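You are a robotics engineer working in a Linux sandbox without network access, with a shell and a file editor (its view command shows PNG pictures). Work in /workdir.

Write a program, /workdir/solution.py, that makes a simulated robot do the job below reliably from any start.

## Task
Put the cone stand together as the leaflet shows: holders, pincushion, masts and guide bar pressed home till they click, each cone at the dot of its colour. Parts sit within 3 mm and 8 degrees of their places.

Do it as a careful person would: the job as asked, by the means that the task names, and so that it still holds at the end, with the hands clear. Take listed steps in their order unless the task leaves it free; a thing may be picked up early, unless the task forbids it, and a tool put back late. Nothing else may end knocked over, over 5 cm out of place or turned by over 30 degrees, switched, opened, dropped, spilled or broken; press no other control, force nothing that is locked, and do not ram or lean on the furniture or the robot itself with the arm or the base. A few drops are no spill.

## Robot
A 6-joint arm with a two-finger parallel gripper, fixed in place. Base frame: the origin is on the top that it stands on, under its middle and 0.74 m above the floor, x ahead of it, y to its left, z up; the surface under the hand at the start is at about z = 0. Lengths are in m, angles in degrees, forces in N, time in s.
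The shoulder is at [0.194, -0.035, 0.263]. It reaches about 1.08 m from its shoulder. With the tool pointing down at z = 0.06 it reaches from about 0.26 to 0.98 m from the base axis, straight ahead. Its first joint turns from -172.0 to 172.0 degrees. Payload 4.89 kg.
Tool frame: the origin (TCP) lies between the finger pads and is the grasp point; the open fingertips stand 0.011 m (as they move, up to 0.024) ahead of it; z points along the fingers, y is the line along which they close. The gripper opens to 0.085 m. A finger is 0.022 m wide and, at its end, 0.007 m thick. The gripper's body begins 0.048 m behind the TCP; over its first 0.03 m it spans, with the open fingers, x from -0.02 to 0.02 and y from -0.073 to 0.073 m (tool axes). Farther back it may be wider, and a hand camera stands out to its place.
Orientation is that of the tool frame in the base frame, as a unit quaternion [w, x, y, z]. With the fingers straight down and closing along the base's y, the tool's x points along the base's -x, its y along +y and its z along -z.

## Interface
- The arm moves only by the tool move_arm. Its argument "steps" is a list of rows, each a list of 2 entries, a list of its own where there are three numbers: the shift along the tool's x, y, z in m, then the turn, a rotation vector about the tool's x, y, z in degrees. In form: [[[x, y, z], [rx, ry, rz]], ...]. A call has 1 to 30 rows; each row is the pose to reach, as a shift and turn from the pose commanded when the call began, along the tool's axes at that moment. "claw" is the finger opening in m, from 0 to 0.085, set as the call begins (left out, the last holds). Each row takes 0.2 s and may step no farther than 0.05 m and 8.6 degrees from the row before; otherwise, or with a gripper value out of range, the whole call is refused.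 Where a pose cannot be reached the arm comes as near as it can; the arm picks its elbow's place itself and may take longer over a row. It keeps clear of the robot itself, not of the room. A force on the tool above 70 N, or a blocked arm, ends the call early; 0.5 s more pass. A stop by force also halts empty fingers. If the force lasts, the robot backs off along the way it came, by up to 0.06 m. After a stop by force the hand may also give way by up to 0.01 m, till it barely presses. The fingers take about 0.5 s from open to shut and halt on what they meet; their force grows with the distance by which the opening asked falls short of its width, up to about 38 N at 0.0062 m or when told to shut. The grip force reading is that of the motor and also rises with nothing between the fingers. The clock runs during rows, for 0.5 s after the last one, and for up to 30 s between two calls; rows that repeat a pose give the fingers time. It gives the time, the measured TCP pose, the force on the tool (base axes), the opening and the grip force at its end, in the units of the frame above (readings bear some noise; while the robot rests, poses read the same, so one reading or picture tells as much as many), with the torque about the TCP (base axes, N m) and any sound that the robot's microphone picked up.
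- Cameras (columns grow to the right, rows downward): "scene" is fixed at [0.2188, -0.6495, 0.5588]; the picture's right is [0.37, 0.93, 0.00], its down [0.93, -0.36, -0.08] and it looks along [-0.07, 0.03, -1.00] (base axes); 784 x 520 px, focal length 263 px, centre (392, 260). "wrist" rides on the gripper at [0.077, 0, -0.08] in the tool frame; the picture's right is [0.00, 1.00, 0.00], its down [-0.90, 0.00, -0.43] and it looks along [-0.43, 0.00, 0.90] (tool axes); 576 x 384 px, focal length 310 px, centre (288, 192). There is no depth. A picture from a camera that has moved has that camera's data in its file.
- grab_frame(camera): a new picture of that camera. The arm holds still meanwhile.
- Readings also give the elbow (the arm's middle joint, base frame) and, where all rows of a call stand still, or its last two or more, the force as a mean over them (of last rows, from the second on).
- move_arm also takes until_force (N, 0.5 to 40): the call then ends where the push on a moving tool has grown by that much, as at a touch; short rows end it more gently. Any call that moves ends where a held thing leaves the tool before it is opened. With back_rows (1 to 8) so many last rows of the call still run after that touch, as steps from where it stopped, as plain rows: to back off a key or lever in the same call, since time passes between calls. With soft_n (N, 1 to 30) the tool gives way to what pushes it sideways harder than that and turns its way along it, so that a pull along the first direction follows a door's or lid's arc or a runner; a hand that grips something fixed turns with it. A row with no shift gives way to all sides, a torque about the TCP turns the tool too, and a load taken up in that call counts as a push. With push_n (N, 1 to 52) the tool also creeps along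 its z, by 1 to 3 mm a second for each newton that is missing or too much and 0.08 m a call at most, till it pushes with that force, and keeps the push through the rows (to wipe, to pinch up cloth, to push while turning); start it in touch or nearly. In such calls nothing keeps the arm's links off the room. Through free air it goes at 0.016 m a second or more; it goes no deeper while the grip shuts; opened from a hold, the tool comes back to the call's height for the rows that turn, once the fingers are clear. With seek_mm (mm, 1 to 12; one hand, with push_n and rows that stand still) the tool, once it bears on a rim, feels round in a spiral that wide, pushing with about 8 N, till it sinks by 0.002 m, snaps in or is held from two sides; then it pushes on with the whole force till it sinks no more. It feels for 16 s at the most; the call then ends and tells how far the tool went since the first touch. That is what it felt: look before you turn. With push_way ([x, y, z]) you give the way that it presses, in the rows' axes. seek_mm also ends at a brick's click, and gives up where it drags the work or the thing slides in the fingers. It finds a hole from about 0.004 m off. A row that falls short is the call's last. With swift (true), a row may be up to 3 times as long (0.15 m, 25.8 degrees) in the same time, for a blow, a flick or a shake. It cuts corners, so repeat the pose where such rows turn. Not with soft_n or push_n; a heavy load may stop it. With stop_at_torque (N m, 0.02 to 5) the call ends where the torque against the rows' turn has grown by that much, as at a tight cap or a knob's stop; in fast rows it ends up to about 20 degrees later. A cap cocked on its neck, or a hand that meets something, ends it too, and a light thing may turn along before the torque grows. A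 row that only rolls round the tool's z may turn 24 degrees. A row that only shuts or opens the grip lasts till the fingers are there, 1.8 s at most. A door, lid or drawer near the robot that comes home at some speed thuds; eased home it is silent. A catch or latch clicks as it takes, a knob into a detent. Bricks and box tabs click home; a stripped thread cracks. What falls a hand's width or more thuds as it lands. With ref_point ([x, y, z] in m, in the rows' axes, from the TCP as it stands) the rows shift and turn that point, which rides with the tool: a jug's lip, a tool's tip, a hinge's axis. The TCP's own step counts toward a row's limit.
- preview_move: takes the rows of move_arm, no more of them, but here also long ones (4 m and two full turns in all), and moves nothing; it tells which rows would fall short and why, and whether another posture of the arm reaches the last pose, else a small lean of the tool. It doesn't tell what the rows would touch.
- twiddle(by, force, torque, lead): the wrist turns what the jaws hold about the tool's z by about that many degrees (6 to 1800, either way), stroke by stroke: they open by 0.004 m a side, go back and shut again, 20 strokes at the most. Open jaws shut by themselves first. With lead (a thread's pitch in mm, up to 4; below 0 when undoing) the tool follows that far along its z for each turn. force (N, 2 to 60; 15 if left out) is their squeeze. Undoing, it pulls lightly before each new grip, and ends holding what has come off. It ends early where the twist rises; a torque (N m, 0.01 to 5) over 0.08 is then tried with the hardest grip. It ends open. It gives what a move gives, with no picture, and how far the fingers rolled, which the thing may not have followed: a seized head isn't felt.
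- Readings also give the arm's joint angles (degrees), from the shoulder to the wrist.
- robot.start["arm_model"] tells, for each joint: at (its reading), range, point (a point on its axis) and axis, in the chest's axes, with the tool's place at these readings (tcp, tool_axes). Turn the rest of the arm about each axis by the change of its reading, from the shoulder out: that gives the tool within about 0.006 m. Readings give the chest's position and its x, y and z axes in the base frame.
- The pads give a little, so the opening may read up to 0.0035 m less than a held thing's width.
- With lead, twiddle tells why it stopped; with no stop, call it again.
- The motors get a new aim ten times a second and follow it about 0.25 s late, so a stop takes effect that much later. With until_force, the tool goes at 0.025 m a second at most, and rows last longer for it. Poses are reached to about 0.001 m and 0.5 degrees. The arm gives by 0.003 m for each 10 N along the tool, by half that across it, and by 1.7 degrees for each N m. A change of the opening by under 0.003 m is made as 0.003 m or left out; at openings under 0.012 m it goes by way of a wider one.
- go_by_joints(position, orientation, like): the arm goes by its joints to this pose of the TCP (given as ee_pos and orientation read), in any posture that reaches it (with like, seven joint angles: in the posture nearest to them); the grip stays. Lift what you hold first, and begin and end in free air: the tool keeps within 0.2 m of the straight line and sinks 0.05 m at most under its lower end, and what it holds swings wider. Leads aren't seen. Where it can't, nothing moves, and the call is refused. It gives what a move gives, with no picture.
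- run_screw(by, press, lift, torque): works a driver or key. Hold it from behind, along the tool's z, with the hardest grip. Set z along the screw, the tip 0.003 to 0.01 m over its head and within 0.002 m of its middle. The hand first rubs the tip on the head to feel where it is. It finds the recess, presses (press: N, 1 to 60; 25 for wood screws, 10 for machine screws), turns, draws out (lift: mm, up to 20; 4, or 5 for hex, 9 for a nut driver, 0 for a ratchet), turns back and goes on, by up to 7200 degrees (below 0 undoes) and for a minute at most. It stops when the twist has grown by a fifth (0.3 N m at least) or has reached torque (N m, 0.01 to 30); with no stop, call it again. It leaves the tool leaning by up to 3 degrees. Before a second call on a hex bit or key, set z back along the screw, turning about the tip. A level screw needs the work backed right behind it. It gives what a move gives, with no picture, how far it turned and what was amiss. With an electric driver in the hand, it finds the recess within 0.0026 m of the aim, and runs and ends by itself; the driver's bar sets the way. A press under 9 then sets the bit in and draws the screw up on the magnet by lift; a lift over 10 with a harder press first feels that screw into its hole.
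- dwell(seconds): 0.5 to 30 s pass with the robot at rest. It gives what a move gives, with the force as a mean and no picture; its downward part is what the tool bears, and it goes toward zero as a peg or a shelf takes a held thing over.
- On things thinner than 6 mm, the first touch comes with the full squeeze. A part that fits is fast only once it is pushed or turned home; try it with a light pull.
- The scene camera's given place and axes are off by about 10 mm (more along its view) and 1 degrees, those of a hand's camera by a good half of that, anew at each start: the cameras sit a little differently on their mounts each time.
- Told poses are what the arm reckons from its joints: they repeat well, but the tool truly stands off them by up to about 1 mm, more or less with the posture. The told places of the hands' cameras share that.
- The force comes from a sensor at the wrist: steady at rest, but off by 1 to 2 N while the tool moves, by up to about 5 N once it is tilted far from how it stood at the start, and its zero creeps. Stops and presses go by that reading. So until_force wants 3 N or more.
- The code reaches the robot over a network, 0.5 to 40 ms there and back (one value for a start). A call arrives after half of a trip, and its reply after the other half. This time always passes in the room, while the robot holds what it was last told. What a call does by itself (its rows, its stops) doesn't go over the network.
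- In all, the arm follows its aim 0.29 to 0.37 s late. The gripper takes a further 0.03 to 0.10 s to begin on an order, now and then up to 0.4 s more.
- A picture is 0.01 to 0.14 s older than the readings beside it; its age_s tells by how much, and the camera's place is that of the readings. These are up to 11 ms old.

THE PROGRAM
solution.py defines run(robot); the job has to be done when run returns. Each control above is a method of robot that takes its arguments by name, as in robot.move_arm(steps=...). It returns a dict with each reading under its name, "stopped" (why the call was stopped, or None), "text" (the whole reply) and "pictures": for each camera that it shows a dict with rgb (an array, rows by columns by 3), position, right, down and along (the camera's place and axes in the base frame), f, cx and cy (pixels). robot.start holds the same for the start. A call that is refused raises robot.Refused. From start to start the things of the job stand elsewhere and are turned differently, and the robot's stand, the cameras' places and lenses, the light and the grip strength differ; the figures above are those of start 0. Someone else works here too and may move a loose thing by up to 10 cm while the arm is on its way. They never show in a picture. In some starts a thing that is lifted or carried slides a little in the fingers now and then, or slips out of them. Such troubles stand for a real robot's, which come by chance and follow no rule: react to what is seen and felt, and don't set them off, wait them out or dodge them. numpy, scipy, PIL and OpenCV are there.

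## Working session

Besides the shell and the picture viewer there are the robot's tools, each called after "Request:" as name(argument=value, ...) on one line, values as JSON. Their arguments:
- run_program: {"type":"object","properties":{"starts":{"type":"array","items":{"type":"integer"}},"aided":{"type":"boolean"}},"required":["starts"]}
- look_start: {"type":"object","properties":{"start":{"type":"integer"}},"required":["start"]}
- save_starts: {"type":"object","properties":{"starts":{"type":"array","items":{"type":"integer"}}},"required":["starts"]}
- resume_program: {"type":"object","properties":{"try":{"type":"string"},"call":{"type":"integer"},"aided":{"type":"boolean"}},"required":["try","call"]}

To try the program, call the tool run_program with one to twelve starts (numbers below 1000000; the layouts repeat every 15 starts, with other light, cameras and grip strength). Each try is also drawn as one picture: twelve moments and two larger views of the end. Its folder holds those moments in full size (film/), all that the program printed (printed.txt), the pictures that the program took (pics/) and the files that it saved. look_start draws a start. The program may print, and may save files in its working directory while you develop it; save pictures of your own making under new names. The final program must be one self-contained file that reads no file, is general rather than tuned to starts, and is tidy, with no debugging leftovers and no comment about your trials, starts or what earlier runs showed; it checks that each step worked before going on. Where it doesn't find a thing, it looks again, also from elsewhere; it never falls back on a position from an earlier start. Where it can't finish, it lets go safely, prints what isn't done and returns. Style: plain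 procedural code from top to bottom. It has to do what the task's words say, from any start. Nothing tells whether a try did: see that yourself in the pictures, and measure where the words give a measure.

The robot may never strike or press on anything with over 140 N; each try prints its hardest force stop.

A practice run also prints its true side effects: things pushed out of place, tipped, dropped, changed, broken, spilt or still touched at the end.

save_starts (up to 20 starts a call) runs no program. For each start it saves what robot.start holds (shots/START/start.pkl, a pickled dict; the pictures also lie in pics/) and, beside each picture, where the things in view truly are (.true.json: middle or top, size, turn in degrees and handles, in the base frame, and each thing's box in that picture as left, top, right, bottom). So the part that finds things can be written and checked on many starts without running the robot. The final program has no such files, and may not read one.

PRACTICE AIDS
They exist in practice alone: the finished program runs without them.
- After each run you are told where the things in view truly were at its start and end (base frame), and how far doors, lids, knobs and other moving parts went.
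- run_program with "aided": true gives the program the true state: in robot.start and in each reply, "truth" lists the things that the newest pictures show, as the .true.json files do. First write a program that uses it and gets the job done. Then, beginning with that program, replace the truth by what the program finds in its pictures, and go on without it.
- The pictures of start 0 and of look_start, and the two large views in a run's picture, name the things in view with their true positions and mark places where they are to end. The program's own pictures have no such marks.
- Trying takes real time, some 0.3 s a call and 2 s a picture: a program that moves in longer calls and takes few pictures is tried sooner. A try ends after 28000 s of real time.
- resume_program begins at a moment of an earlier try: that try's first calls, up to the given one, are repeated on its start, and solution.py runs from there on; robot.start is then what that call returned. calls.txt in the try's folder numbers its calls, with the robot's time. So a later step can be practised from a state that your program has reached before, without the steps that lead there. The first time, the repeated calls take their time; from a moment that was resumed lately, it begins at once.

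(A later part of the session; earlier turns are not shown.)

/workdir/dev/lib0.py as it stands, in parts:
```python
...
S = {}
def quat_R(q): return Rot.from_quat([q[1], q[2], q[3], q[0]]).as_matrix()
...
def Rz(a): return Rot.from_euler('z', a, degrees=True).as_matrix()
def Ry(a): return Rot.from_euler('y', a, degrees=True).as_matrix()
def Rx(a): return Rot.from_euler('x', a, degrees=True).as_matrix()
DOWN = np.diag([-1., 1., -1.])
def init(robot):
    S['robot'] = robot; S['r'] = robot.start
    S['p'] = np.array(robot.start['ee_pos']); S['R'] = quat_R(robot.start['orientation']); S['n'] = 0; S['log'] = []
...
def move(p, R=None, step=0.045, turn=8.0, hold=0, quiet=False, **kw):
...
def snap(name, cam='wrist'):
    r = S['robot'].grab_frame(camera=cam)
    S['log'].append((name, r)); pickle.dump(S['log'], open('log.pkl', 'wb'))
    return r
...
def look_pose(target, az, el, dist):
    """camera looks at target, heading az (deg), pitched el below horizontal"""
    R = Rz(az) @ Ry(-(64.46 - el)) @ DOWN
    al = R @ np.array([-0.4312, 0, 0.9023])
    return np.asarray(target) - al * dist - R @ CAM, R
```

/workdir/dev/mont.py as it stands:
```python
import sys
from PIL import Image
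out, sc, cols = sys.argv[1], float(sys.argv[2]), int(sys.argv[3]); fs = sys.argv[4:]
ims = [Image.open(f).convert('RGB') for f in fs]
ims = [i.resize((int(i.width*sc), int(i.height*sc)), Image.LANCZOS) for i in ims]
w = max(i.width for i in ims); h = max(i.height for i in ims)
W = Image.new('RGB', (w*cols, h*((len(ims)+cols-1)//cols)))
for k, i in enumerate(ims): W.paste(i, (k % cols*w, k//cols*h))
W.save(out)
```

View /workdir/tmp/a.png

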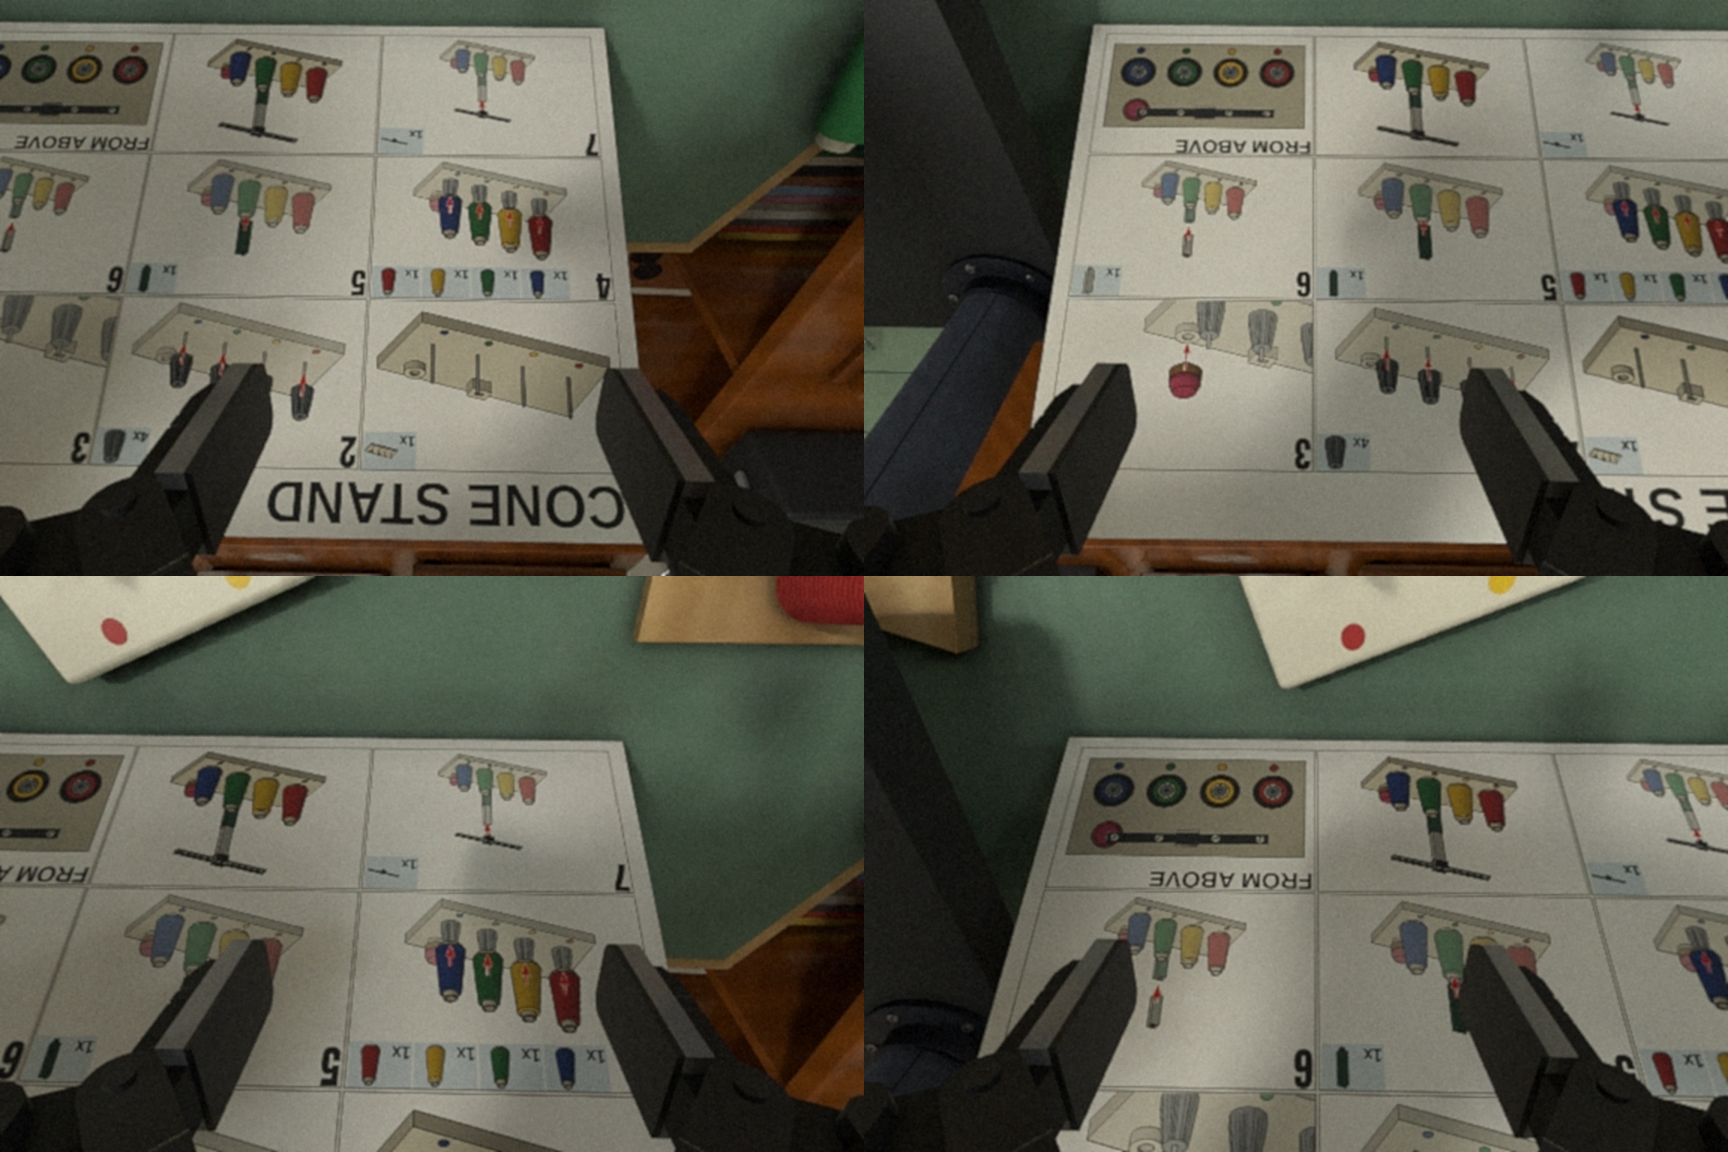

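View /workdir/tmp/b.png

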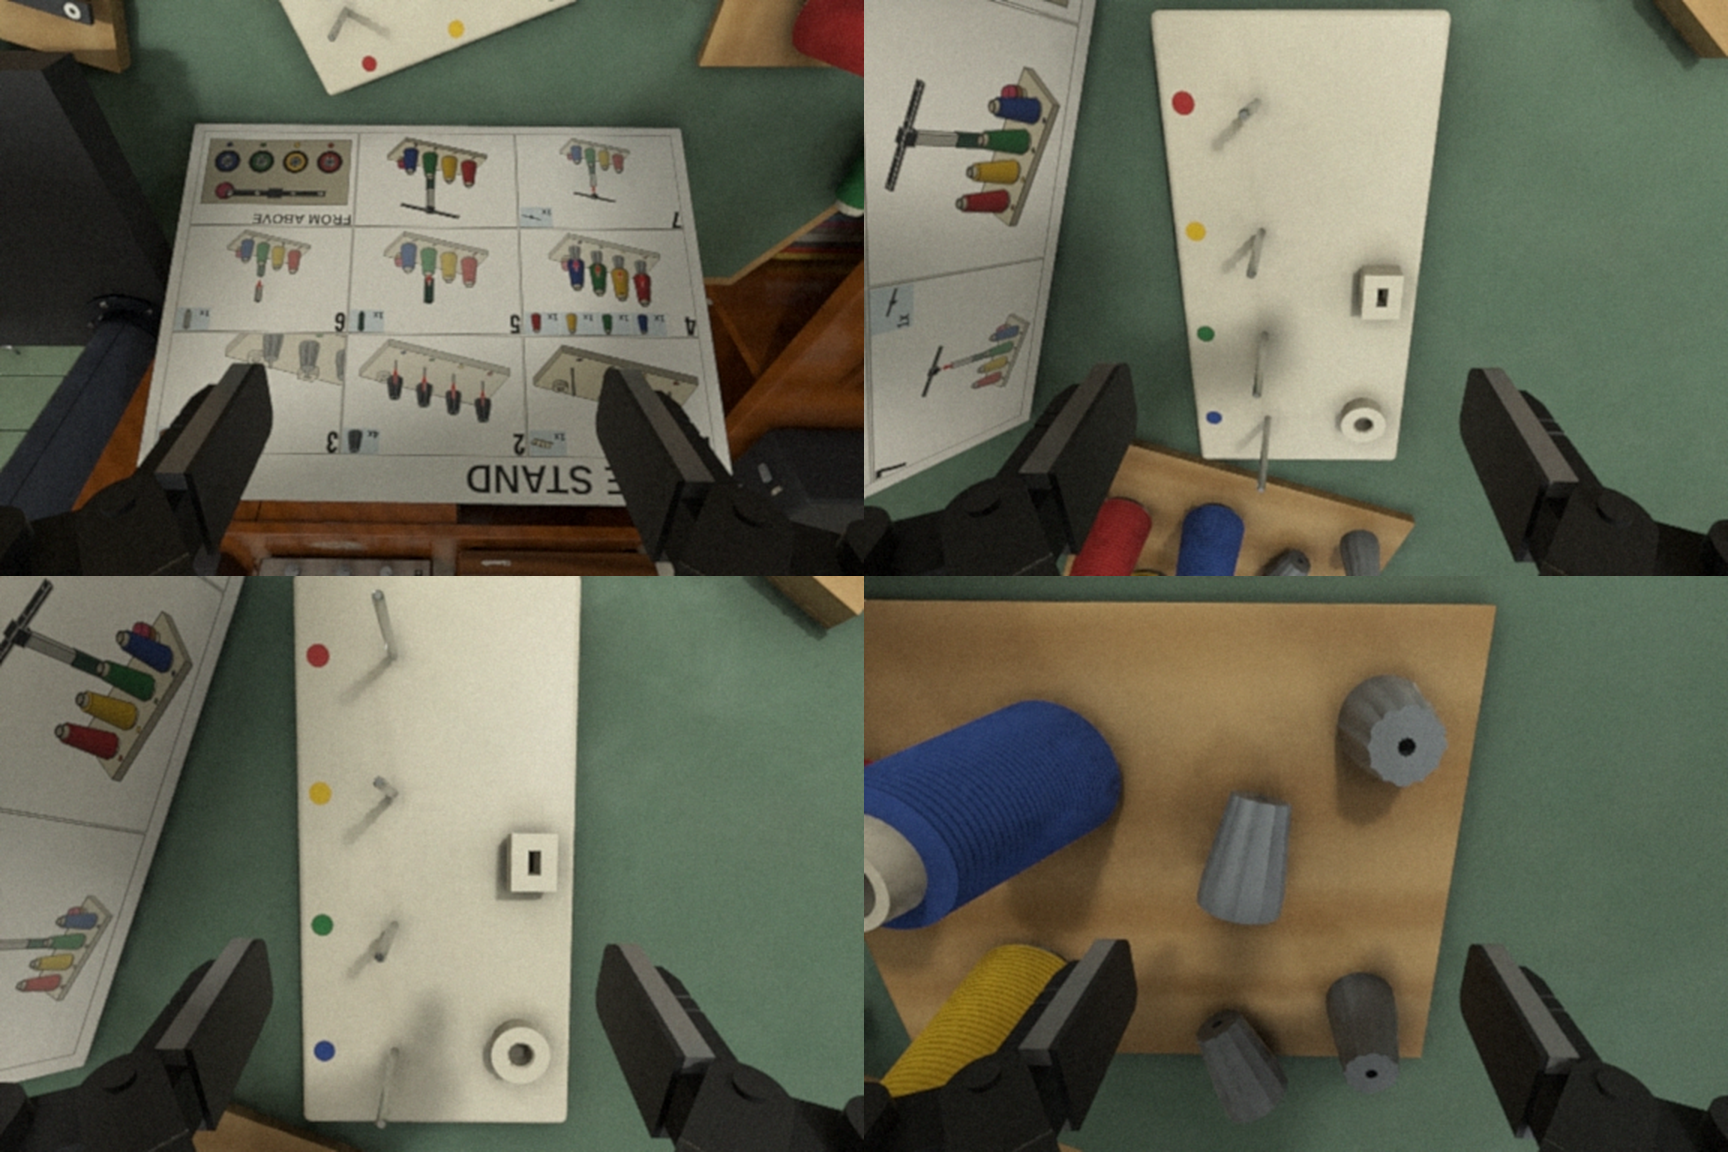

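```bash
cd /workdir; cat > dev/e2.py <<'EOF'
def run(robot):
    init(robot)
    move([0.3, -0.48, 0.33])
    for nm, t, az, el, d in [('base', [0.222, -0.48, 0.03], 21, 30, 0.28), ('base', [0.26, -0.47, 0.03], 21, 45, 0.17), ('base', [0.27, -0.51, 0.03], 21, 64, 0.17)]:
        p, R = look_pose(t, az, el, d)
        move(p, R); snap(nm)
    move([0.3, -0.4, 0.3], Rz(90) @ DOWN)
    for nm, t, az, el, d in [('masts', [0.26, -0.15, 0.05], 163, 35, 0.24), ('masts', [0.247, -0.2, 0.1], 163, 64, 0.16), ('masts', [0.283, -0.087, 0.09], 163, 64, 0.16), ('pin', [0.361, -0.174, 0.03], 163, 40, 0.17),
                             ('bar', [0.194, -0.122, 0.03], 163, 50, 0.26)]:
        p, R = look_pose(t, az, el, d)
        move(p, R); snap(nm)
    move([0.4, -0.4, 0.3], Rz(90) @ DOWN)
    move([0.4, -0.4, 0.3], DOWN)
    # gripper seen by the scene camera
    move([0.14, -0.65, 0.30], Ry(90) @ DOWN @ Rz(0)); snap('g', 'scene')
    move([0.14, -0.65, 0.30], Ry(90) @ DOWN @ Rz(90)); snap('g', 'scene')
    move([0.14, -0.65, 0.30], Ry(90) @ DOWN @ Rz(90), claw=0.03, hold=3); snap('g', 'scene'); snap('g')
    move([0.14, -0.65, 0.30], Ry(90) @ DOWN @ Rz(0)); snap('g', 'scene')
    move([0.14, -0.65, 0.30], Ry(90) @ DOWN @ Rz(0), claw=0.0, hold=3); snap('g', 'scene'); snap('g')
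    move([0.14, -0.65, 0.30], Ry(90) @ DOWN @ Rz(0), claw=0.055, hold=3); snap('g', 'scene'); snap('g')
EOF
cat dev/lib0.py dev/e2.py > solution.py
```

```text
(no output)
```

Request:
run_program(starts=[0])

```text
start 0: the program ran to its end; ended at 32 s after 35 calls; force stops 0; side effects: none; picture: runs/004_start0/film.png
truly, at the start (base frame, m): cone stand base middle [0.222, -0.48, 0.042], turned -69.0 degrees; red overlock cone middle [0.161, -0.738, 0.058], turned 78.0 degrees; yellow overlock cone middle [0.202, -0.822, 0.058], turned 157.0 degrees; green overlock cone middle [0.049, -0.848, 0.022], turned 93.0 degrees; blue overlock cone middle [0.235, -0.717, 0.058], turned 180.0 degrees; cone holder middle [0.36, -0.831, 0.031], turned -180.0 degrees; cone holder middle [0.36, -0.699, 0.031], turned 180.0 degrees; cone holder middle [0.3, -0.857, 0.024], turned 61.0 degrees; cone holder middle [0.31, -0.746, 0.024], turned 80.0 degrees; green lower mast middle [0.247, -0.201, 0.055], turned 163.0 degrees; white upper mast middle [0.283, -0.087, 0.048], turned 163.0 degrees; thread guide bar middle [0.194, -0.122, 0.024], turned 73.0 degrees; pink pincushion middle [0.361, -0.174, 0.03], turned 163.0 degrees; cone stand leaflet middle [-0.024, -0.456, 0.133], turned 90.0 degrees; cone board middle [0.26, -0.765, 0.005], turned 90.0 degrees
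truly, at the end (base frame, m): green overlock cone middle [0.049, -0.848, 0.022], turned 93.0 degrees; cone stand leaflet middle [-0.024, -0.456, 0.133], turned 90.0 degrees; cone board middle [0.26, -0.765, 0.005], turned 90.0 degrees
F [-1.2, 0.4, -1.1] w 0.0852 0.0 j [-69.7, -1.9, 0.0, 118.0, 109.8, 93.5, -175.2] None None []
time_s: 13.2
ee_pos: [0.3145, -0.3439, 0.264]
orientation: [-0.004, 0.795, -0.603, -0.063]
wrist_force: [-1.2, 0.4, -1.1]
wrist_torque: [-0.05, -0.18, -0.01]
grip_width: 0.0852
grasp_force: 0.0
joint angles: [-69.7, -1.9, 0.0, 118.0, 109.8, 93.5, -175.2]
elbow: [0.0621, 0.0151, 0.6879]
out of reach, approached as far as the arm can: row 1 (row 1: joint 6 at its end (1 is at the shoulder); short by 0.025 m and 7.0 degrees)
joints allow a turn about the tool's z of: [350.0, 0.0]
chest position: [0.0001, 0.0001, 0.2631]
chest axes: [[1.0, 0.0, 0.0], [0.0, 1.0, 0.0], [0.0, 0.0, 1.0]]
move [ 0.2634 -0.1432  0.1709] err [  51.9 -198.8   92.1] F [-1.2, 0.7, -1.2] w 0.0852 0.0 j [-69.5, -1.9, 0.0, 118.3, 110.0, 93.5, -175.5] None None []
time_s: 14.1
ee_pos: [0.3153, -0.342, 0.263]
orientation: [-0.004, 0.798, -0.599, -0.063]
wrist_force: [-1.2, 0.7, -1.2]
wrist_torque: [-0.09, -0.19, 0.01]
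grip_width: 0.0852
grasp_force: 0.0
joint angles: [-69.5, -1.9, 0.0, 118.3, 110.0, 93.5, -175.5]
elbow: [0.061, 0.0159, 0.6879]
out of reach, approached as far as the arm can: row 1 (row 1: joint 6 at its end (1 is at the shoulder); short by 0.026 m and 7.0 degrees)
joints allow a turn about the tool's z of: [350.0, 0.0]
chest position: [0.0001, 0.0001, 0.2631]
chest axes: [[1.0, 0.0, 0.0], [0.0, 1.0, 0.0], [0.0, 0.0, 1.0]]
move [ 0.4 -0.4  0.3] err [ 0.7  0.7 -0.6] F [-0.6, 1.3, -1.1] w 0.0852 0.0 j [-64.1, 5.8, 0.0, 105.8, 111.7, 90.5, -154.3] None None []
move [ 0.4 -0.4  0.3] err [ 0.5  0.3 -0.1] F [-0.5, 0.5, -1.2] w 0.0852 0.1 j [-64.2, 5.9, 0.0, 105.5, 111.3, 90.4, -64.2] None None []
move [ 0.14 -0.65  0.3 ] err [0.3 0.2 1.6] F [-1.9, 3.6, 0.9] w 0.0852 0.1 j [-74.3, 52.6, 0.0, 55.1, 18.3, 164.4, -0.4] None None []
move [ 0.14 -0.65  0.3 ] err [0.3 0.  1.8] F [-2.0, 2.0, 1.5] w 0.0852 0.0 j [-74.3, 53.3, 0.0, 54.0, 16.0, 164.4, 29.5] None None []
move [ 0.14 -0.65  0.3 ] err [ 0.3 -0.1  1.7] F [-2.0, 1.8, 1.5] w 0.0297 0.0 j [-74.3, 53.3, 0.0, 54.0, 16.0, 164.4, 29.5] None None []
move [ 0.14 -0.65  0.3 ] err [0.5 0.5 1.6] F [-2.2, 1.9, 1.1] w 0.0297 0.1 j [-74.2, 53.0, 0.0, 54.5, 16.6, 164.5, -52.3] None None []
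move [ 0.14 -0.65  0.3 ] err [0.5 0.5 1.5] F [-2.0, 2.1, 1.3] w 0.0 30.8 j [-74.2, 53.0, 0.0, 54.5, 16.6, 164.5, -52.3] None None []
move [ 0.14 -0.65  0.3 ] err [0.5 0.5 1.5] F [-2.2, 2.0, 1.1] w 0.0555 0.0 j [-74.2, 53.0, 0.0, 54.5, 16.6, 164.5, -52.3] None None []
```

```bash
cd /workdir; cat >> dev/lib0.py <<'EOF'
SH = np.array([0.06, 0, 0.263])
def ik(p, R):
    w = p - 0.242 * R[:, 2] - SH
    rho = np.hypot(w[0], w[1])
    if rho < 0.14: return None
    j1 = np.degrees(np.arctan2(w[1], w[0]) - np.arcsin(0.134 / rho))
    phi, b, c = Rot.from_matrix(Rz(-j1) @ R @ DOWN).as_euler('YXZ', degrees=True)
    x = np.sqrt(rho ** 2 - 0.134 ** 2) - 0.1 * np.cos(np.radians(phi)); z = w[2] + 0.1 * np.sin(np.radians(phi))
    k = (x * x + z * z - 0.425 ** 2 - 0.392 ** 2) / (2 * 0.425 * 0.392)
    if abs(k) > 1: return None
    j3 = np.arccos(k); j2 = np.arctan2(x, z) - np.arctan2(0.392 * np.sin(j3), 0.425 + 0.392 * np.cos(j3))
    return np.array([j1, np.degrees(j2), np.degrees(j3), np.degrees(j2 + j3) - phi, 90 - b, -c])
def qR(q): return Rz(q[0]) @ Ry(q[1] + q[2] - q[3]) @ Rx(90 - q[4]) @ Rz(-q[5]) @ DOWN
def go(p, R, **kw):
    p = np.asarray(p, float)
    q0, q1 = ik(S['p'], S['R']), ik(p, R)
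    n = int(max(1, np.ceil(np.linalg.norm(p - S['p']) / 0.04), np.ceil((abs(q1[0] - q0[0] - q1[5] + q0[5]) + abs(q1[4] - q0[4]) + abs(q1[1] + q1[2] - q1[3] - q0[1] - q0[2] + q0[3])) / 8)))
    way = [(S['p'] + (p - S['p']) * k / n, qR(q0 + (q1 - q0) * k / n)) for k in range(1, n + 1)]
    while way:
        part, way = way[:20], way[20:]
        rows = [[(S['R'].T @ (a - S['p'])).tolist(), Rot.from_matrix(S['R'].T @ b).as_rotvec(degrees=True).tolist()] for a, b in part]
        r = S['robot'].move_arm(steps=rows, **kw); S['r'] = r
        S['p'], S['R'] = part[-1]
        e = np.array(r['ee_pos']) - S['p']
        if r['stopped'] or np.linalg.norm(e) > 0.005:
            print(r['text']); S['p'] = np.array(r['ee_pos']); S['R'] = quat_R(r['orientation']); return r
    print('go', np.round(p, 3), np.round(e * 1000, 1), np.round(q1, 1), r['joint angles'])
    return r
EOF
python3 - <<'EOF'
import pickle
exec(open('/workdir/dev/lib0.py').read())
for s in range(15):
    d=pickle.load(open(f'/workdir/shots/{s}/start.pkl','rb'))
    p=np.array(d['ee_pos']);R=quat_R(d['orientation']); w=d['pictures']['wrist']
    print(s,np.round(ik(p,R)-np.delete(d['joint angles'],2),2), d['arm_model']['point'][0], d['chest position'], np.round(R.T@(w['position']-p),4), np.round(R.T@w['along'],4))
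for n,r in pickle.load(open('/workdir/runs/004_start0/log.pkl','rb')):
    print(n, list(r.keys())[:5] if n=='base' else '')
print(r['text'])
EOF
ls runs/004_start0/pics/*png
```

```text
0 [-0.04 -0.03  0.05  0.03  0.    0.06] [0.06, 0.0, 0.0] [0.0001, 0.0001, 0.2631] [ 0.0773  0.     -0.0802] [-4.312e-01  4.000e-04  9.023e-01]
1 [-0.04 -0.03 -0.05  0.02  0.   -0.05] [0.06, 0.0, 0.0] [0.0, -0.0001, 0.2631] [ 0.0804  0.0002 -0.079 ] [-4.309e-01  4.000e-04  9.024e-01]
2 [-0.06 -0.02 -0.02 -0.04 -0.03 -0.06] [0.06, 0.0, 0.0] [0.0, 0.0001, 0.263] [ 0.0775 -0.0003 -0.0801] [-4.309e-01 -7.000e-04  9.023e-01]
3 [-0.01  0.01 -0.    0.01  0.   -0.01] [0.06, 0.0, 0.0] [0.0001, 0.0002, 0.2629] [ 0.0773 -0.0004 -0.0801] [-4.311e-01  9.000e-04  9.023e-01]
4 [-0.   -0.05  0.03  0.07 -0.01  0.01] [0.06, 0.0, 0.0] [0.0001, 0.0001, 0.2631] [ 0.0736 -0.0003 -0.0719] [-4.294e-01 -3.000e-04  9.031e-01]
5 [-0.03 -0.02  0.04  0.02  0.   -0.03] [0.06, 0.0, 0.0] [-0.0001, 0.0, 0.2632] [ 0.0773 -0.0002 -0.0802] [-4.297e-01  5.000e-04  9.030e-01]
6 [ 0.05  0.05 -0.01 -0.06  0.    0.05] [0.06, 0.0, 0.0] [-0.0001, 0.0, 0.263] [ 0.0774 -0.0002 -0.0802] [-4.298e-01 -9.000e-04  9.030e-01]
7 [0.02 0.   0.04 0.04 0.   0.02] [0.06, 0.0, 0.0] [0.0, -0.0001, 0.263] [ 0.0772 -0.0002 -0.0802] [-4.300e-01  3.000e-04  9.028e-01]
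8 [-0.01  0.    0.02  0.02  0.    0.  ] [0.06, 0.0, 0.0] [-0.0001, 0.0, 0.2629] [ 0.0774 -0.0004 -0.08  ] [-4.313e-01  2.000e-04  9.023e-01]
9 [-0.03 -0.06  0.02  0.07 -0.08  0.05] [0.06, 0.0, 0.0] [0.0002, 0.0001, 0.263] [ 0.0771 -0.0005 -0.0803] [-0.4291  0.001   0.9032]
10 [-0.01 -0.06  0.01 -0.05  0.   -0.01] [0.06, 0.0, 0.0] [0.0, 0.0, 0.2631] [ 0.0772 -0.0004 -0.0802] [-4.291e-01  3.000e-04  9.033e-01]
11 [-0.01  0.02  0.03 -0.05  0.   -0.12] [0.06, 0.0, 0.0] [-0.0001, -0.0, 0.2629] [ 0.0774  0.0001 -0.0802] [-4.304e-01  3.000e-04  9.027e-01]
12 [ 0.02  0.04  0.05  0.09  0.   -0.08] [0.06, 0.0, 0.0] [0.0, 0.0001, 0.2629] [ 0.0774 -0.0001 -0.0804] [-4.289e-01 -2.000e-04  9.033e-01]
13 [ 0.02 -0.03 -0.03  0.04  0.    0.02] [0.06, 0.0, 0.0] [0.0, -0.0001, 0.263] [ 0.0775 -0.0003 -0.0799] [-4.304e-01  1.000e-04  9.027e-01]
14 [ 0.03 -0.05 -0.02  0.04  0.    0.03] [0.06, 0.0, 0.0] [0.0002, 0.0003, 0.263] [ 0.0774 -0.0003 -0.0801] [-0.4324 -0.001   0.9017]
base ['stopped', 'text', 'taken', 'pictures']
base ['stopped', 'text', 'taken', 'pictures']
base ['stopped', 'text', 'taken', 'pictures']
masts 
masts 
masts 
pin 
bar 
g 
g 
g 
g 
g 
g 
g 
g 
g 
taken
runs/004_start0/pics/000_scene.png
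runs/004_start0/pics/000_wrist.png
runs/004_start0/pics/003_wrist.png
runs/004_start0/pics/006_wrist.png
runs/004_start0/pics/008_wrist.png
runs/004_start0/pics/012_wrist.png
runs/004_start0/pics/014_wrist.png
runs/004_start0/pics/016_wrist.png
runs/004_start0/pics/018_wrist.png
runs/004_start0/pics/020_wrist.png
runs/004_start0/pics/025_scene.png
runs/004_start0/pics/027_scene.png
runs/004_start0/pics/029_scene.png
runs/004_start0/pics/030_wrist.png
runs/004_start0/pics/032_scene.png
runs/004_start0/pics/034_scene.png
runs/004_start0/pics/035_wrist.png
runs/004_start0/pics/037_scene.png
runs/004_start0/pics/038_wrist.png
```

```bash
cd /workdir; P=runs/004_start0/pics; python3 dev/mont.py tmp/a.png 1.0 3 $P/003_wrist.png $P/006_wrist.png $P/008_wrist.png $P/030_wrist.png $P/035_wrist.png $P/038_wrist.png;  python3 dev/mont.py tmp/b.png 1.0 2 $P/025_scene.png $P/027_scene.png $P/029_scene.png $P/034_scene.png
```

```text
(no output)
```

View /workdir/tmp/a.png

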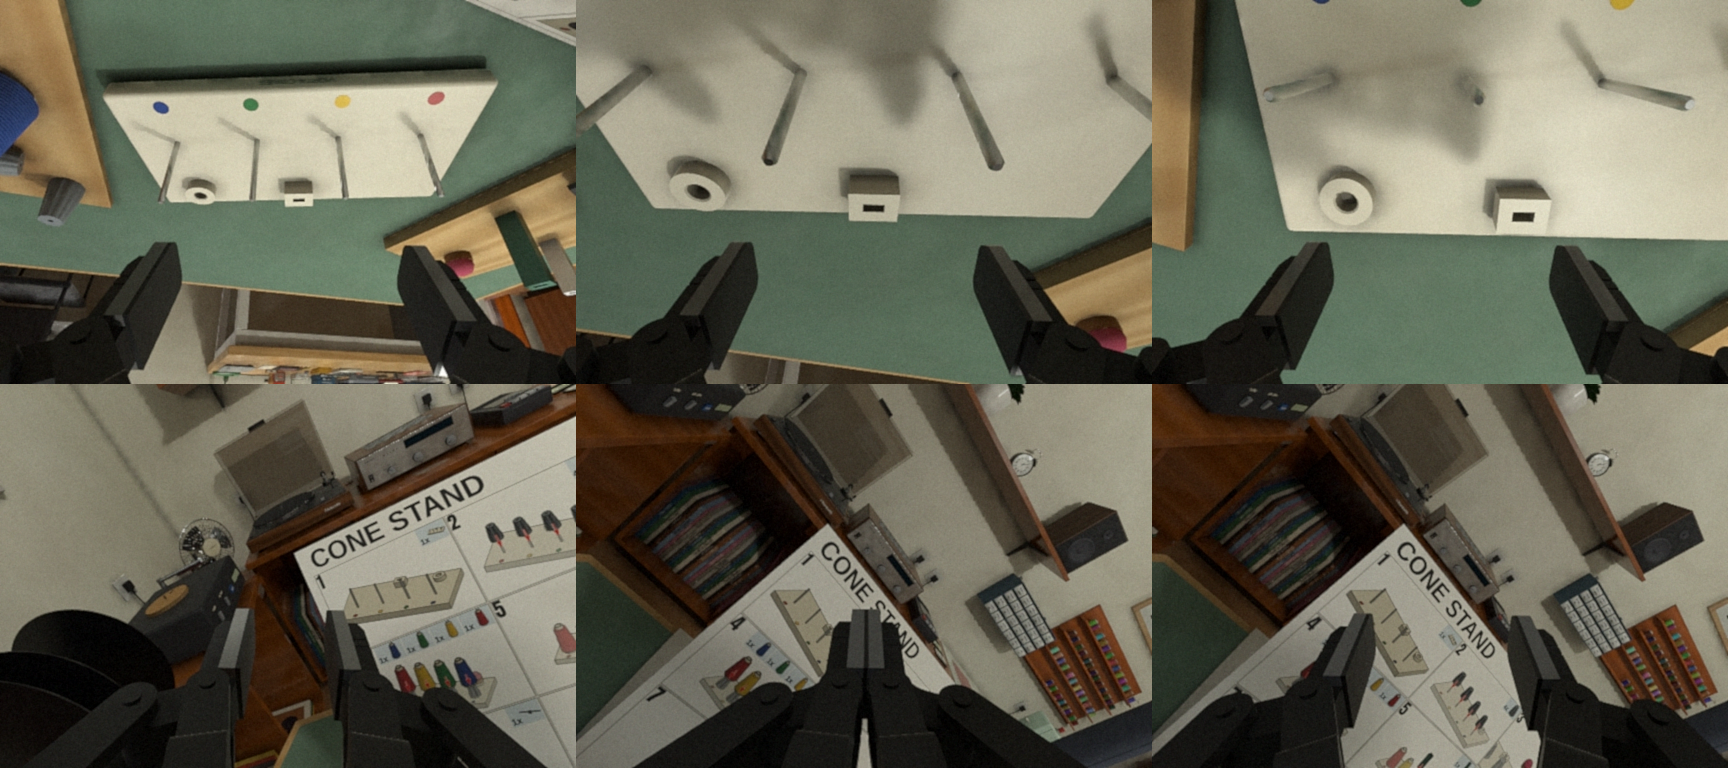

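View /workdir/tmp/b.png

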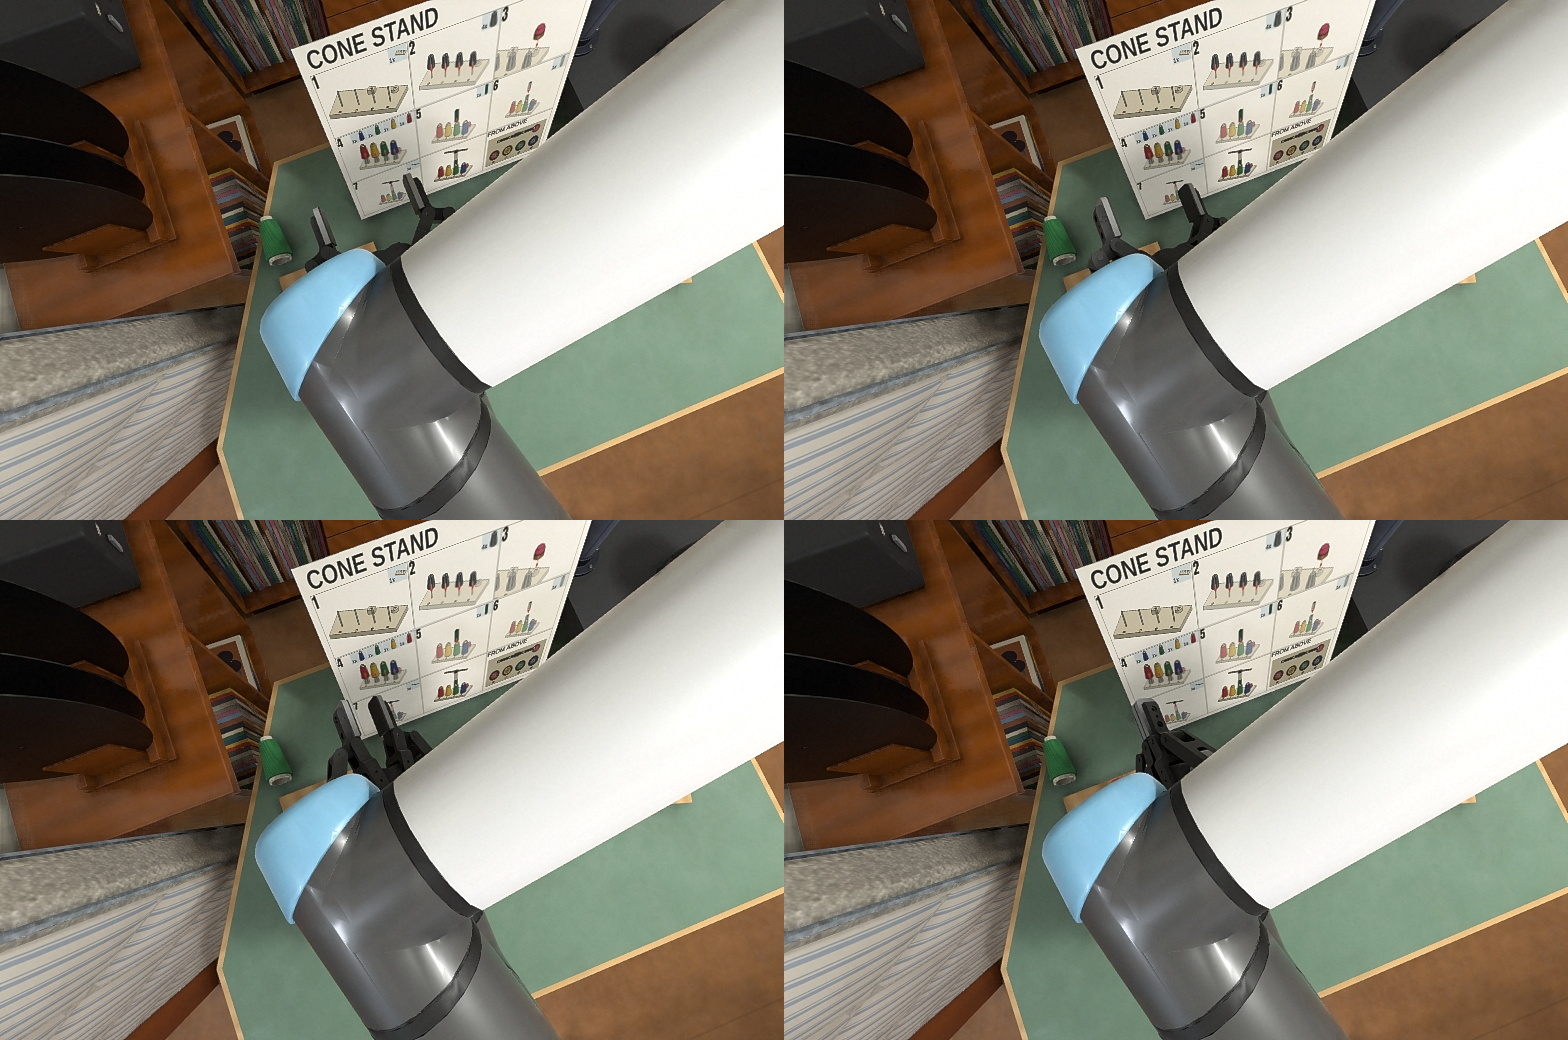

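```bash
cd /workdir; cat > dev/e3.py <<'EOF'
def run(robot):
    init(robot)
    for a in (-35, 35, 125):
        go([0.26, 0.38, 0.36], Rz(a) @ DOWN, claw=0.04); snap('g', 'scene')
    go([0.5, 0.25, 0.3], DOWN, claw=0.085)
    for nm, t, az, el, d in [('masts', [0.717, 0.319, 0.06], 5, 30, 0.2), ('masts', [0.717, 0.319, 0.1], 5, 64, 0.15), ('masts', [0.837, 0.329, 0.09], 5, 75, 0.15), ('masts', [0.837, 0.329, 0.05], 95, 40, 0.18),
                             ('bar', [0.77, 0.399, 0.03], 95, 64, 0.22), ('pin', [0.736, 0.118, 0.021], 40, 30, 0.17)]:
        p, R = look_pose(t, az, el, d)
        go(S['p'] + [0, 0, 0.08], S['R'])
        go(p + [0, 0, 0.08], R); go(p, R); snap(nm)
    # lift the bar and the masts and look at them
    for nm, t, yaw, w in [('bar', [0.77, 0.399, 0.040], 5, 0.05), ('low', [0.717, 0.319, 0.1], 5, 0.05), ('up', [0.837, 0.329, 0.085], 5, 0.05), ('pin', [0.736, 0.118, 0.035], 5, 0.07)]:
        t = np.array(t)
        go(S['p'] + [0, 0, 0.1], S['R']); R = Rz(yaw) @ DOWN
        go([t[0], t[1], 0.2], R, claw=w); move(t, R); snap(nm)
        move(t, R, claw=0.0, hold=4); snap(nm)
        move(t + [0, 0, 0.06], R); snap(nm)
        move(t + [0, 0, 0.002], R, step=0.01); move(S['p'], R, claw=w, hold=3)
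EOF
cat dev/lib0.py dev/e3.py > solution.py
```

```text
(no output)
```

Request:
run_program(starts=[1], aided=true)

```text
start 1: the program crashed; ended at 21 s after 16 calls; force stops 0; side effects: none; picture: runs/005_start1/film.png
truly, at the start (base frame, m): cone stand base middle [0.47, 0.228, 0.042], turned -128.0 degrees; red overlock cone middle [0.233, 0.39, 0.058], turned 90.0 degrees; yellow overlock cone middle [0.152, 0.312, 0.058], turned -16.0 degrees; green overlock cone middle [0.137, 0.39, 0.058], turned 90.0 degrees; blue overlock cone middle [0.265, 0.303, 0.058], turned -81.0 degrees; cone holder middle [0.057, 0.202, 0.018], turned -141.0 degrees; cone holder middle [0.281, 0.205, 0.024], turned 120.0 degrees; cone holder middle [0.013, 0.268, 0.015], turned 29.0 degrees; cone holder middle [0.174, 0.232, 0.024], turned 141.0 degrees; green lower mast middle [0.717, 0.319, 0.055], turned 95.0 degrees; white upper mast middle [0.837, 0.329, 0.048], turned 95.0 degrees; thread guide bar middle [0.77, 0.399, 0.024], turned 5.0 degrees; pink pincushion middle [0.736, 0.118, 0.021], turned -136.0 degrees; cone stand leaflet middle [0.407, 0.555, 0.133], turned -4.0 degrees; mast board middle [0.778, 0.309, 0.01], turned 5.0 degrees
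truly, at the end (base frame, m): cone stand base middle [0.47, 0.228, 0.042], turned -128.0 degrees; red overlock cone middle [0.233, 0.39, 0.058], turned 90.0 degrees; yellow overlock cone middle [0.152, 0.312, 0.058], turned -16.0 degrees; green overlock cone middle [0.137, 0.39, 0.058], turned 90.0 degrees; blue overlock cone middle [0.265, 0.303, 0.058], turned -81.0 degrees; cone holder middle [0.057, 0.202, 0.018], turned -141.0 degrees; cone holder middle [0.281, 0.205, 0.024], turned 120.0 degrees; cone holder middle [0.013, 0.268, 0.015], turned 29.0 degrees; cone holder middle [0.174, 0.232, 0.024], turned 141.0 degrees; green lower mast middle [0.717, 0.319, 0.055], turned 95.0 degrees; white upper mast middle [0.837, 0.329, 0.048], turned 95.0 degrees; thread guide bar middle [0.77, 0.399, 0.024], turned 5.0 degrees; pink pincushion middle [0.736, 0.118, 0.021], turned -136.0 degrees; mast board middle [0.778, 0.309, 0.01], turned 5.0 degrees; cone stand leaflet middle [0.407, 0.555, 0.133], turned -4.0 degrees
go [0.26 0.38 0.36] [-0.6  0.1  0.2] [ 44.1 -10.3 111.9 101.7  90.   79.1] [44.2, -10.2, 0.0, 111.8, 101.5, 90.2, 79.3]
go [0.26 0.38 0.36] [-0.2  0.6  0.3] [ 44.1 -10.3 111.9 101.7  90.    9.1] [44.1, -10.3, 0.0, 111.9, 101.6, 90.0, 9.2]
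go [0.26 0.38 0.36] [-0.1  0.5  0. ] [ 44.1 -10.3 111.9 101.7  90.  -80.9] [44.0, -10.2, 0.0, 111.8, 101.5, 89.9, -80.9]
go [0.5  0.25 0.3 ] [ 0.6  0.2 -0.6] [ 14.3   3.2 108.5 111.8  90.   14.3] [14.1, 3.4, 0.0, 108.3, 111.5, 89.8, 14.2]
go [0.5  0.25 0.38] [0.1 0.2 0.2] [14.3  0.2 99.5 99.7 90.  14.3] [14.2, 0.3, 0.0, 99.4, 99.5, 89.8, 14.1]
go [0.653 0.313 0.218] [0.2 0.1 0.1] [ 19.3  25.  112.  170.6  98.   11.8] [19.3, 25.0, 0.0, 111.8, 170.1, 98.1, 11.9]
go [0.653 0.313 0.138] [ 0.1  0.4 -0.1] [ 19.3  34.3 113.7 181.6  98.   11.8] [19.3, 34.2, 0.0, 113.6, 181.3, 98.1, 11.9]
go [0.653 0.313 0.218] [-0.2  0.4  0.1] [ 19.3  25.  112.  170.6  98.   11.8] [19.3, 25.0, 0.0, 111.9, 170.5, 98.0, 11.9]
go [0.729 0.32  0.235] [-0.5  0.1 -0. ] [ 15.2  37.   71.6 109.1  90.1  10.2] [15.2, 36.9, 0.0, 71.9, 109.5, 90.0, 10.2]
go [0.729 0.32  0.155] [-0.2  0.4  0.1] [ 15.2  41.5  76.6 118.6  90.1  10.2] [15.2, 41.5, 0.0, 76.7, 118.6, 90.0, 10.2]
go [0.729 0.32  0.235] [ 0.3  0.3 -0.1] [ 15.2  37.   71.6 109.1  90.1  10.2] [15.2, 37.0, 0.0, 71.7, 109.3, 90.0, 10.2]
Traceback (most recent call last):
  File "solution.py", line 80, in run
    go(p + [0, 0, 0.08], R); go(p, R); snap(nm)
    ~~^^^^^^^^^^^^^^^^^^^^^
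  File "solution.py", line 59, in go
    n = int(max(1, np.ceil(np.linalg.norm(p - S['p']) / 0.04), np.ceil((abs(q1[0] - q0[0] - q1[5] + q0[5]) + abs(q1[4] - q0[4]) + abs(q1[1] + q1[2] - q1[3] - q0[1] - q0[2] + q0[3])) / 8)))
                                                                            ~~^^^
TypeError: 'NoneType' object is not subscriptable
```

```bash
cd /workdir; sed -i "s/\[0.837, 0.329, 0.09\], 5, 75, 0.15/[0.837, 0.329, 0.09], 5, 60, 0.15/" dev/e3.py; cat dev/lib0.py dev/e3.py > solution.py
```

```text
(no output)
```

Request:
run_program(starts=[1], aided=true)

```text
start 1: the program ran to its end; ended at 82 s after 71 calls; force stops 0; side effects: none; picture: runs/006_start1/film.png
truly, at the start (base frame, m): cone stand base middle [0.47, 0.228, 0.042], turned -128.0 degrees; red overlock cone middle [0.233, 0.39, 0.058], turned 90.0 degrees; yellow overlock cone middle [0.152, 0.312, 0.058], turned -16.0 degrees; green overlock cone middle [0.137, 0.39, 0.058], turned 90.0 degrees; blue overlock cone middle [0.265, 0.303, 0.058], turned -81.0 degrees; cone holder middle [0.057, 0.202, 0.018], turned -141.0 degrees; cone holder middle [0.281, 0.205, 0.024], turned 120.0 degrees; cone holder middle [0.013, 0.268, 0.015], turned 29.0 degrees; cone holder middle [0.174, 0.232, 0.024], turned 141.0 degrees; green lower mast middle [0.717, 0.319, 0.055], turned 95.0 degrees; white upper mast middle [0.837, 0.329, 0.048], turned 95.0 degrees; thread guide bar middle [0.77, 0.399, 0.024], turned 5.0 degrees; pink pincushion middle [0.736, 0.118, 0.021], turned -136.0 degrees; cone stand leaflet middle [0.407, 0.555, 0.133], turned -4.0 degrees; mast board middle [0.778, 0.309, 0.01], turned 5.0 degrees
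truly, at the end (base frame, m): cone stand base middle [0.47, 0.228, 0.042], turned -128.0 degrees; red overlock cone middle [0.233, 0.39, 0.058], turned 90.0 degrees; yellow overlock cone middle [0.152, 0.312, 0.058], turned -16.0 degrees; green overlock cone middle [0.137, 0.39, 0.058], turned 90.0 degrees; blue overlock cone middle [0.265, 0.303, 0.058], turned -81.0 degrees; cone holder middle [0.057, 0.202, 0.018], turned -141.0 degrees; cone holder middle [0.281, 0.205, 0.024], turned 120.0 degrees; cone holder middle [0.013, 0.268, 0.015], turned 29.0 degrees; cone holder middle [0.174, 0.232, 0.024], turned 141.0 degrees; green lower mast middle [0.717, 0.319, 0.055], turned 95.0 degrees; white upper mast middle [0.837, 0.329, 0.048], turned 95.0 degrees; thread guide bar middle [0.77, 0.399, 0.024], turned 5.0 degrees; pink pincushion middle [0.736, 0.118, 0.021], turned -137.0 degrees; mast board middle [0.778, 0.309, 0.01], turned 5.0 degrees
0.1  ] err [ 0.   0.1 -0.1] F [-0.1, 0.4, -0.5] w 0.0497 0.0 j [15.3, 44.3, 0.0, 80.8, 125.2, 90.0, 10.5] None None []
move [0.717 0.319 0.1  ] err [0.  0.2 0.2] F [0.5, 0.4, -0.3] w 0.0239 45.4 j [15.3, 44.3, 0.0, 80.9, 125.3, 90.0, 10.5] None None []
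move [0.717 0.319 0.16 ] err [-0.5 -0.1  0.2] F [0.6, -0.1, -1.5] w 0.0239 45.6 j [15.3, 39.9, 0.0, 78.6, 118.6, 90.0, 10.5] None None []
move [0.717 0.319 0.102] err [0.1 0.  0.3] F [-0.1, -1.6, 0.1] w 0.0239 45.8 j [15.3, 44.1, 0.0, 80.8, 125.1, 90.0, 10.5] None None []
move [0.717 0.319 0.102] err [0.1 0.  0.2] F [-0.4, -1.2, 0.4] w 0.0499 0.0 j [15.3, 44.1, 0.0, 80.8, 125.1, 90.0, 10.5] None None []
go [0.717 0.319 0.202] [-0.1  0.   1. ] [ 15.3  37.5  76.  113.5  90.   10.3] [15.3, 37.3, 0.0, 76.2, 113.8, 90.0, 10.5]
go [0.837 0.329 0.2  ] [ 0.  -0.3  0.5] [13.8 54.7 45.1 99.8 90.   8.8] [13.8, 54.6, 0.0, 45.2, 99.9, 90.0, 8.9]
move [0.837 0.329 0.085] err [ 0.2 -0.1  0.4] F [0.4, -0.1, 0.8] w 0.0499 0.1 j [13.8, 60.3, 0.0, 51.7, 112.1, 90.0, 8.9] None None []
move [0.837 0.329 0.085] err [ 0.2 -0.1  0.6] F [0.5, -0.3, -0.2] w 0.0207 45.6 j [13.8, 60.3, 0.0, 51.7, 112.2, 90.0, 8.9] None None []
move [0.837 0.329 0.145] err [ 0.1 -0.1  1. ] F [-0.1, -0.3, -0.7] w 0.0207 46.0 j [13.8, 56.8, 0.0, 49.1, 106.2, 90.0, 8.9] None None []
move [0.837 0.329 0.087] err [0.3 0.  0.2] F [0.2, 0.3, -0.1] w 0.0207 46.4 j [13.8, 60.1, 0.0, 51.7, 112.0, 90.0, 8.9] None None []
move [0.837 0.329 0.087] err [ 0.2  0.  -0. ] F [0.1, 0.1, 0.4] w 0.0499 0.0 j [13.8, 60.1, 0.0, 51.7, 112.0, 90.0, 8.9] None None []
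go [0.837 0.329 0.187] [-0.4 -0.6  0.5] [ 13.8  55.1  46.2 101.3  90.    8.8] [13.8, 54.9, 0.0, 46.7, 101.8, 90.0, 8.9]
go [0.736 0.118 0.2  ] [-0.8 -0.1  0.4] [ -1.4  32.   85.5 117.5  90.   -6.4] [-1.4, 31.8, 0.0, 85.9, 118.0, 89.8, -6.4]
move [0.736 0.118 0.035] err [ 0.   0.2 -0.3] F [0.0, 0.7, -0.4] w 0.0699 0.0 j [-1.3, 45.5, 0.0, 91.0, 136.5, 90.0, -6.3] None None []
move [0.736 0.118 0.035] err [-0.1  0.2  0.2] F [-0.1, 0.2, -0.2] w 0.0375 45.2 j [-1.3, 45.4, 0.0, 91.1, 136.6, 90.0, -6.3] None None []
move [0.736 0.118 0.095] err [-0.4  0.2  0. ] F [-0.9, 0.3, -1.6] w 0.0375 45.6 j [-1.3, 39.9, 0.0, 90.2, 130.1, 90.0, -6.3] None None []
move [0.736 0.118 0.037] err [ 0.   0.3 -0. ] F [0.1, -0.4, -0.2] w 0.0375 45.9 j [-1.3, 45.2, 0.0, 91.0, 136.3, 90.0, -6.3] None None []
move [0.736 0.118 0.037] err [ 0.   0.4 -0. ] F [-0.1, -0.4, -0.1] w 0.0699 0.0 j [-1.3, 45.3, 0.0, 91.0, 136.4, 90.0, -6.3] None None []
```

```bash
cd /workdir; P=runs/006_start1/pics; ls $P/*png | tr '\n' ' '; F=($(ls $P/*wrist.png)); python3 dev/mont.py tmp/a.png 1.0 3 ${F[@]:1:9}; python3 dev/mont.py tmp/b.png 1.0 3 ${F[@]:10:9}; python3 - <<'EOF'
import glob
from PIL import Image
fs=sorted(glob.glob('/workdir/runs/006_start1/pics/*scene.png'))[1:]
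W=Image.new('RGB',(1500,640))
for k,f in enumerate(fs):
    W.paste(Image.open(f).crop((270,0,520,320)).resize((500,640),Image.LANCZOS),(k*500,0))
W.save('/workdir/tmp/c.png')
EOF
```

```text
runs/006_start1/pics/000_scene.png runs/006_start1/pics/000_wrist.png runs/006_start1/pics/002_scene.png runs/006_start1/pics/004_scene.png runs/006_start1/pics/006_scene.png runs/006_start1/pics/012_wrist.png runs/006_start1/pics/017_wrist.png runs/006_start1/pics/021_wrist.png runs/006_start1/pics/026_wrist.png runs/006_start1/pics/031_wrist.png runs/006_start1/pics/036_wrist.png runs/006_start1/pics/041_wrist.png runs/006_start1/pics/043_wrist.png runs/006_start1/pics/045_wrist.png runs/006_start1/pics/052_wrist.png runs/006_start1/pics/055_wrist.png runs/006_start1/pics/057_wrist.png runs/006_start1/pics/064_wrist.png runs/006_start1/pics/066_wrist.png runs/006_start1/pics/069_wrist.png runs/006_start1/pics/076_wrist.png runs/006_start1/pics/078_wrist.png runs/006_start1/pics/080_wrist.png 
```

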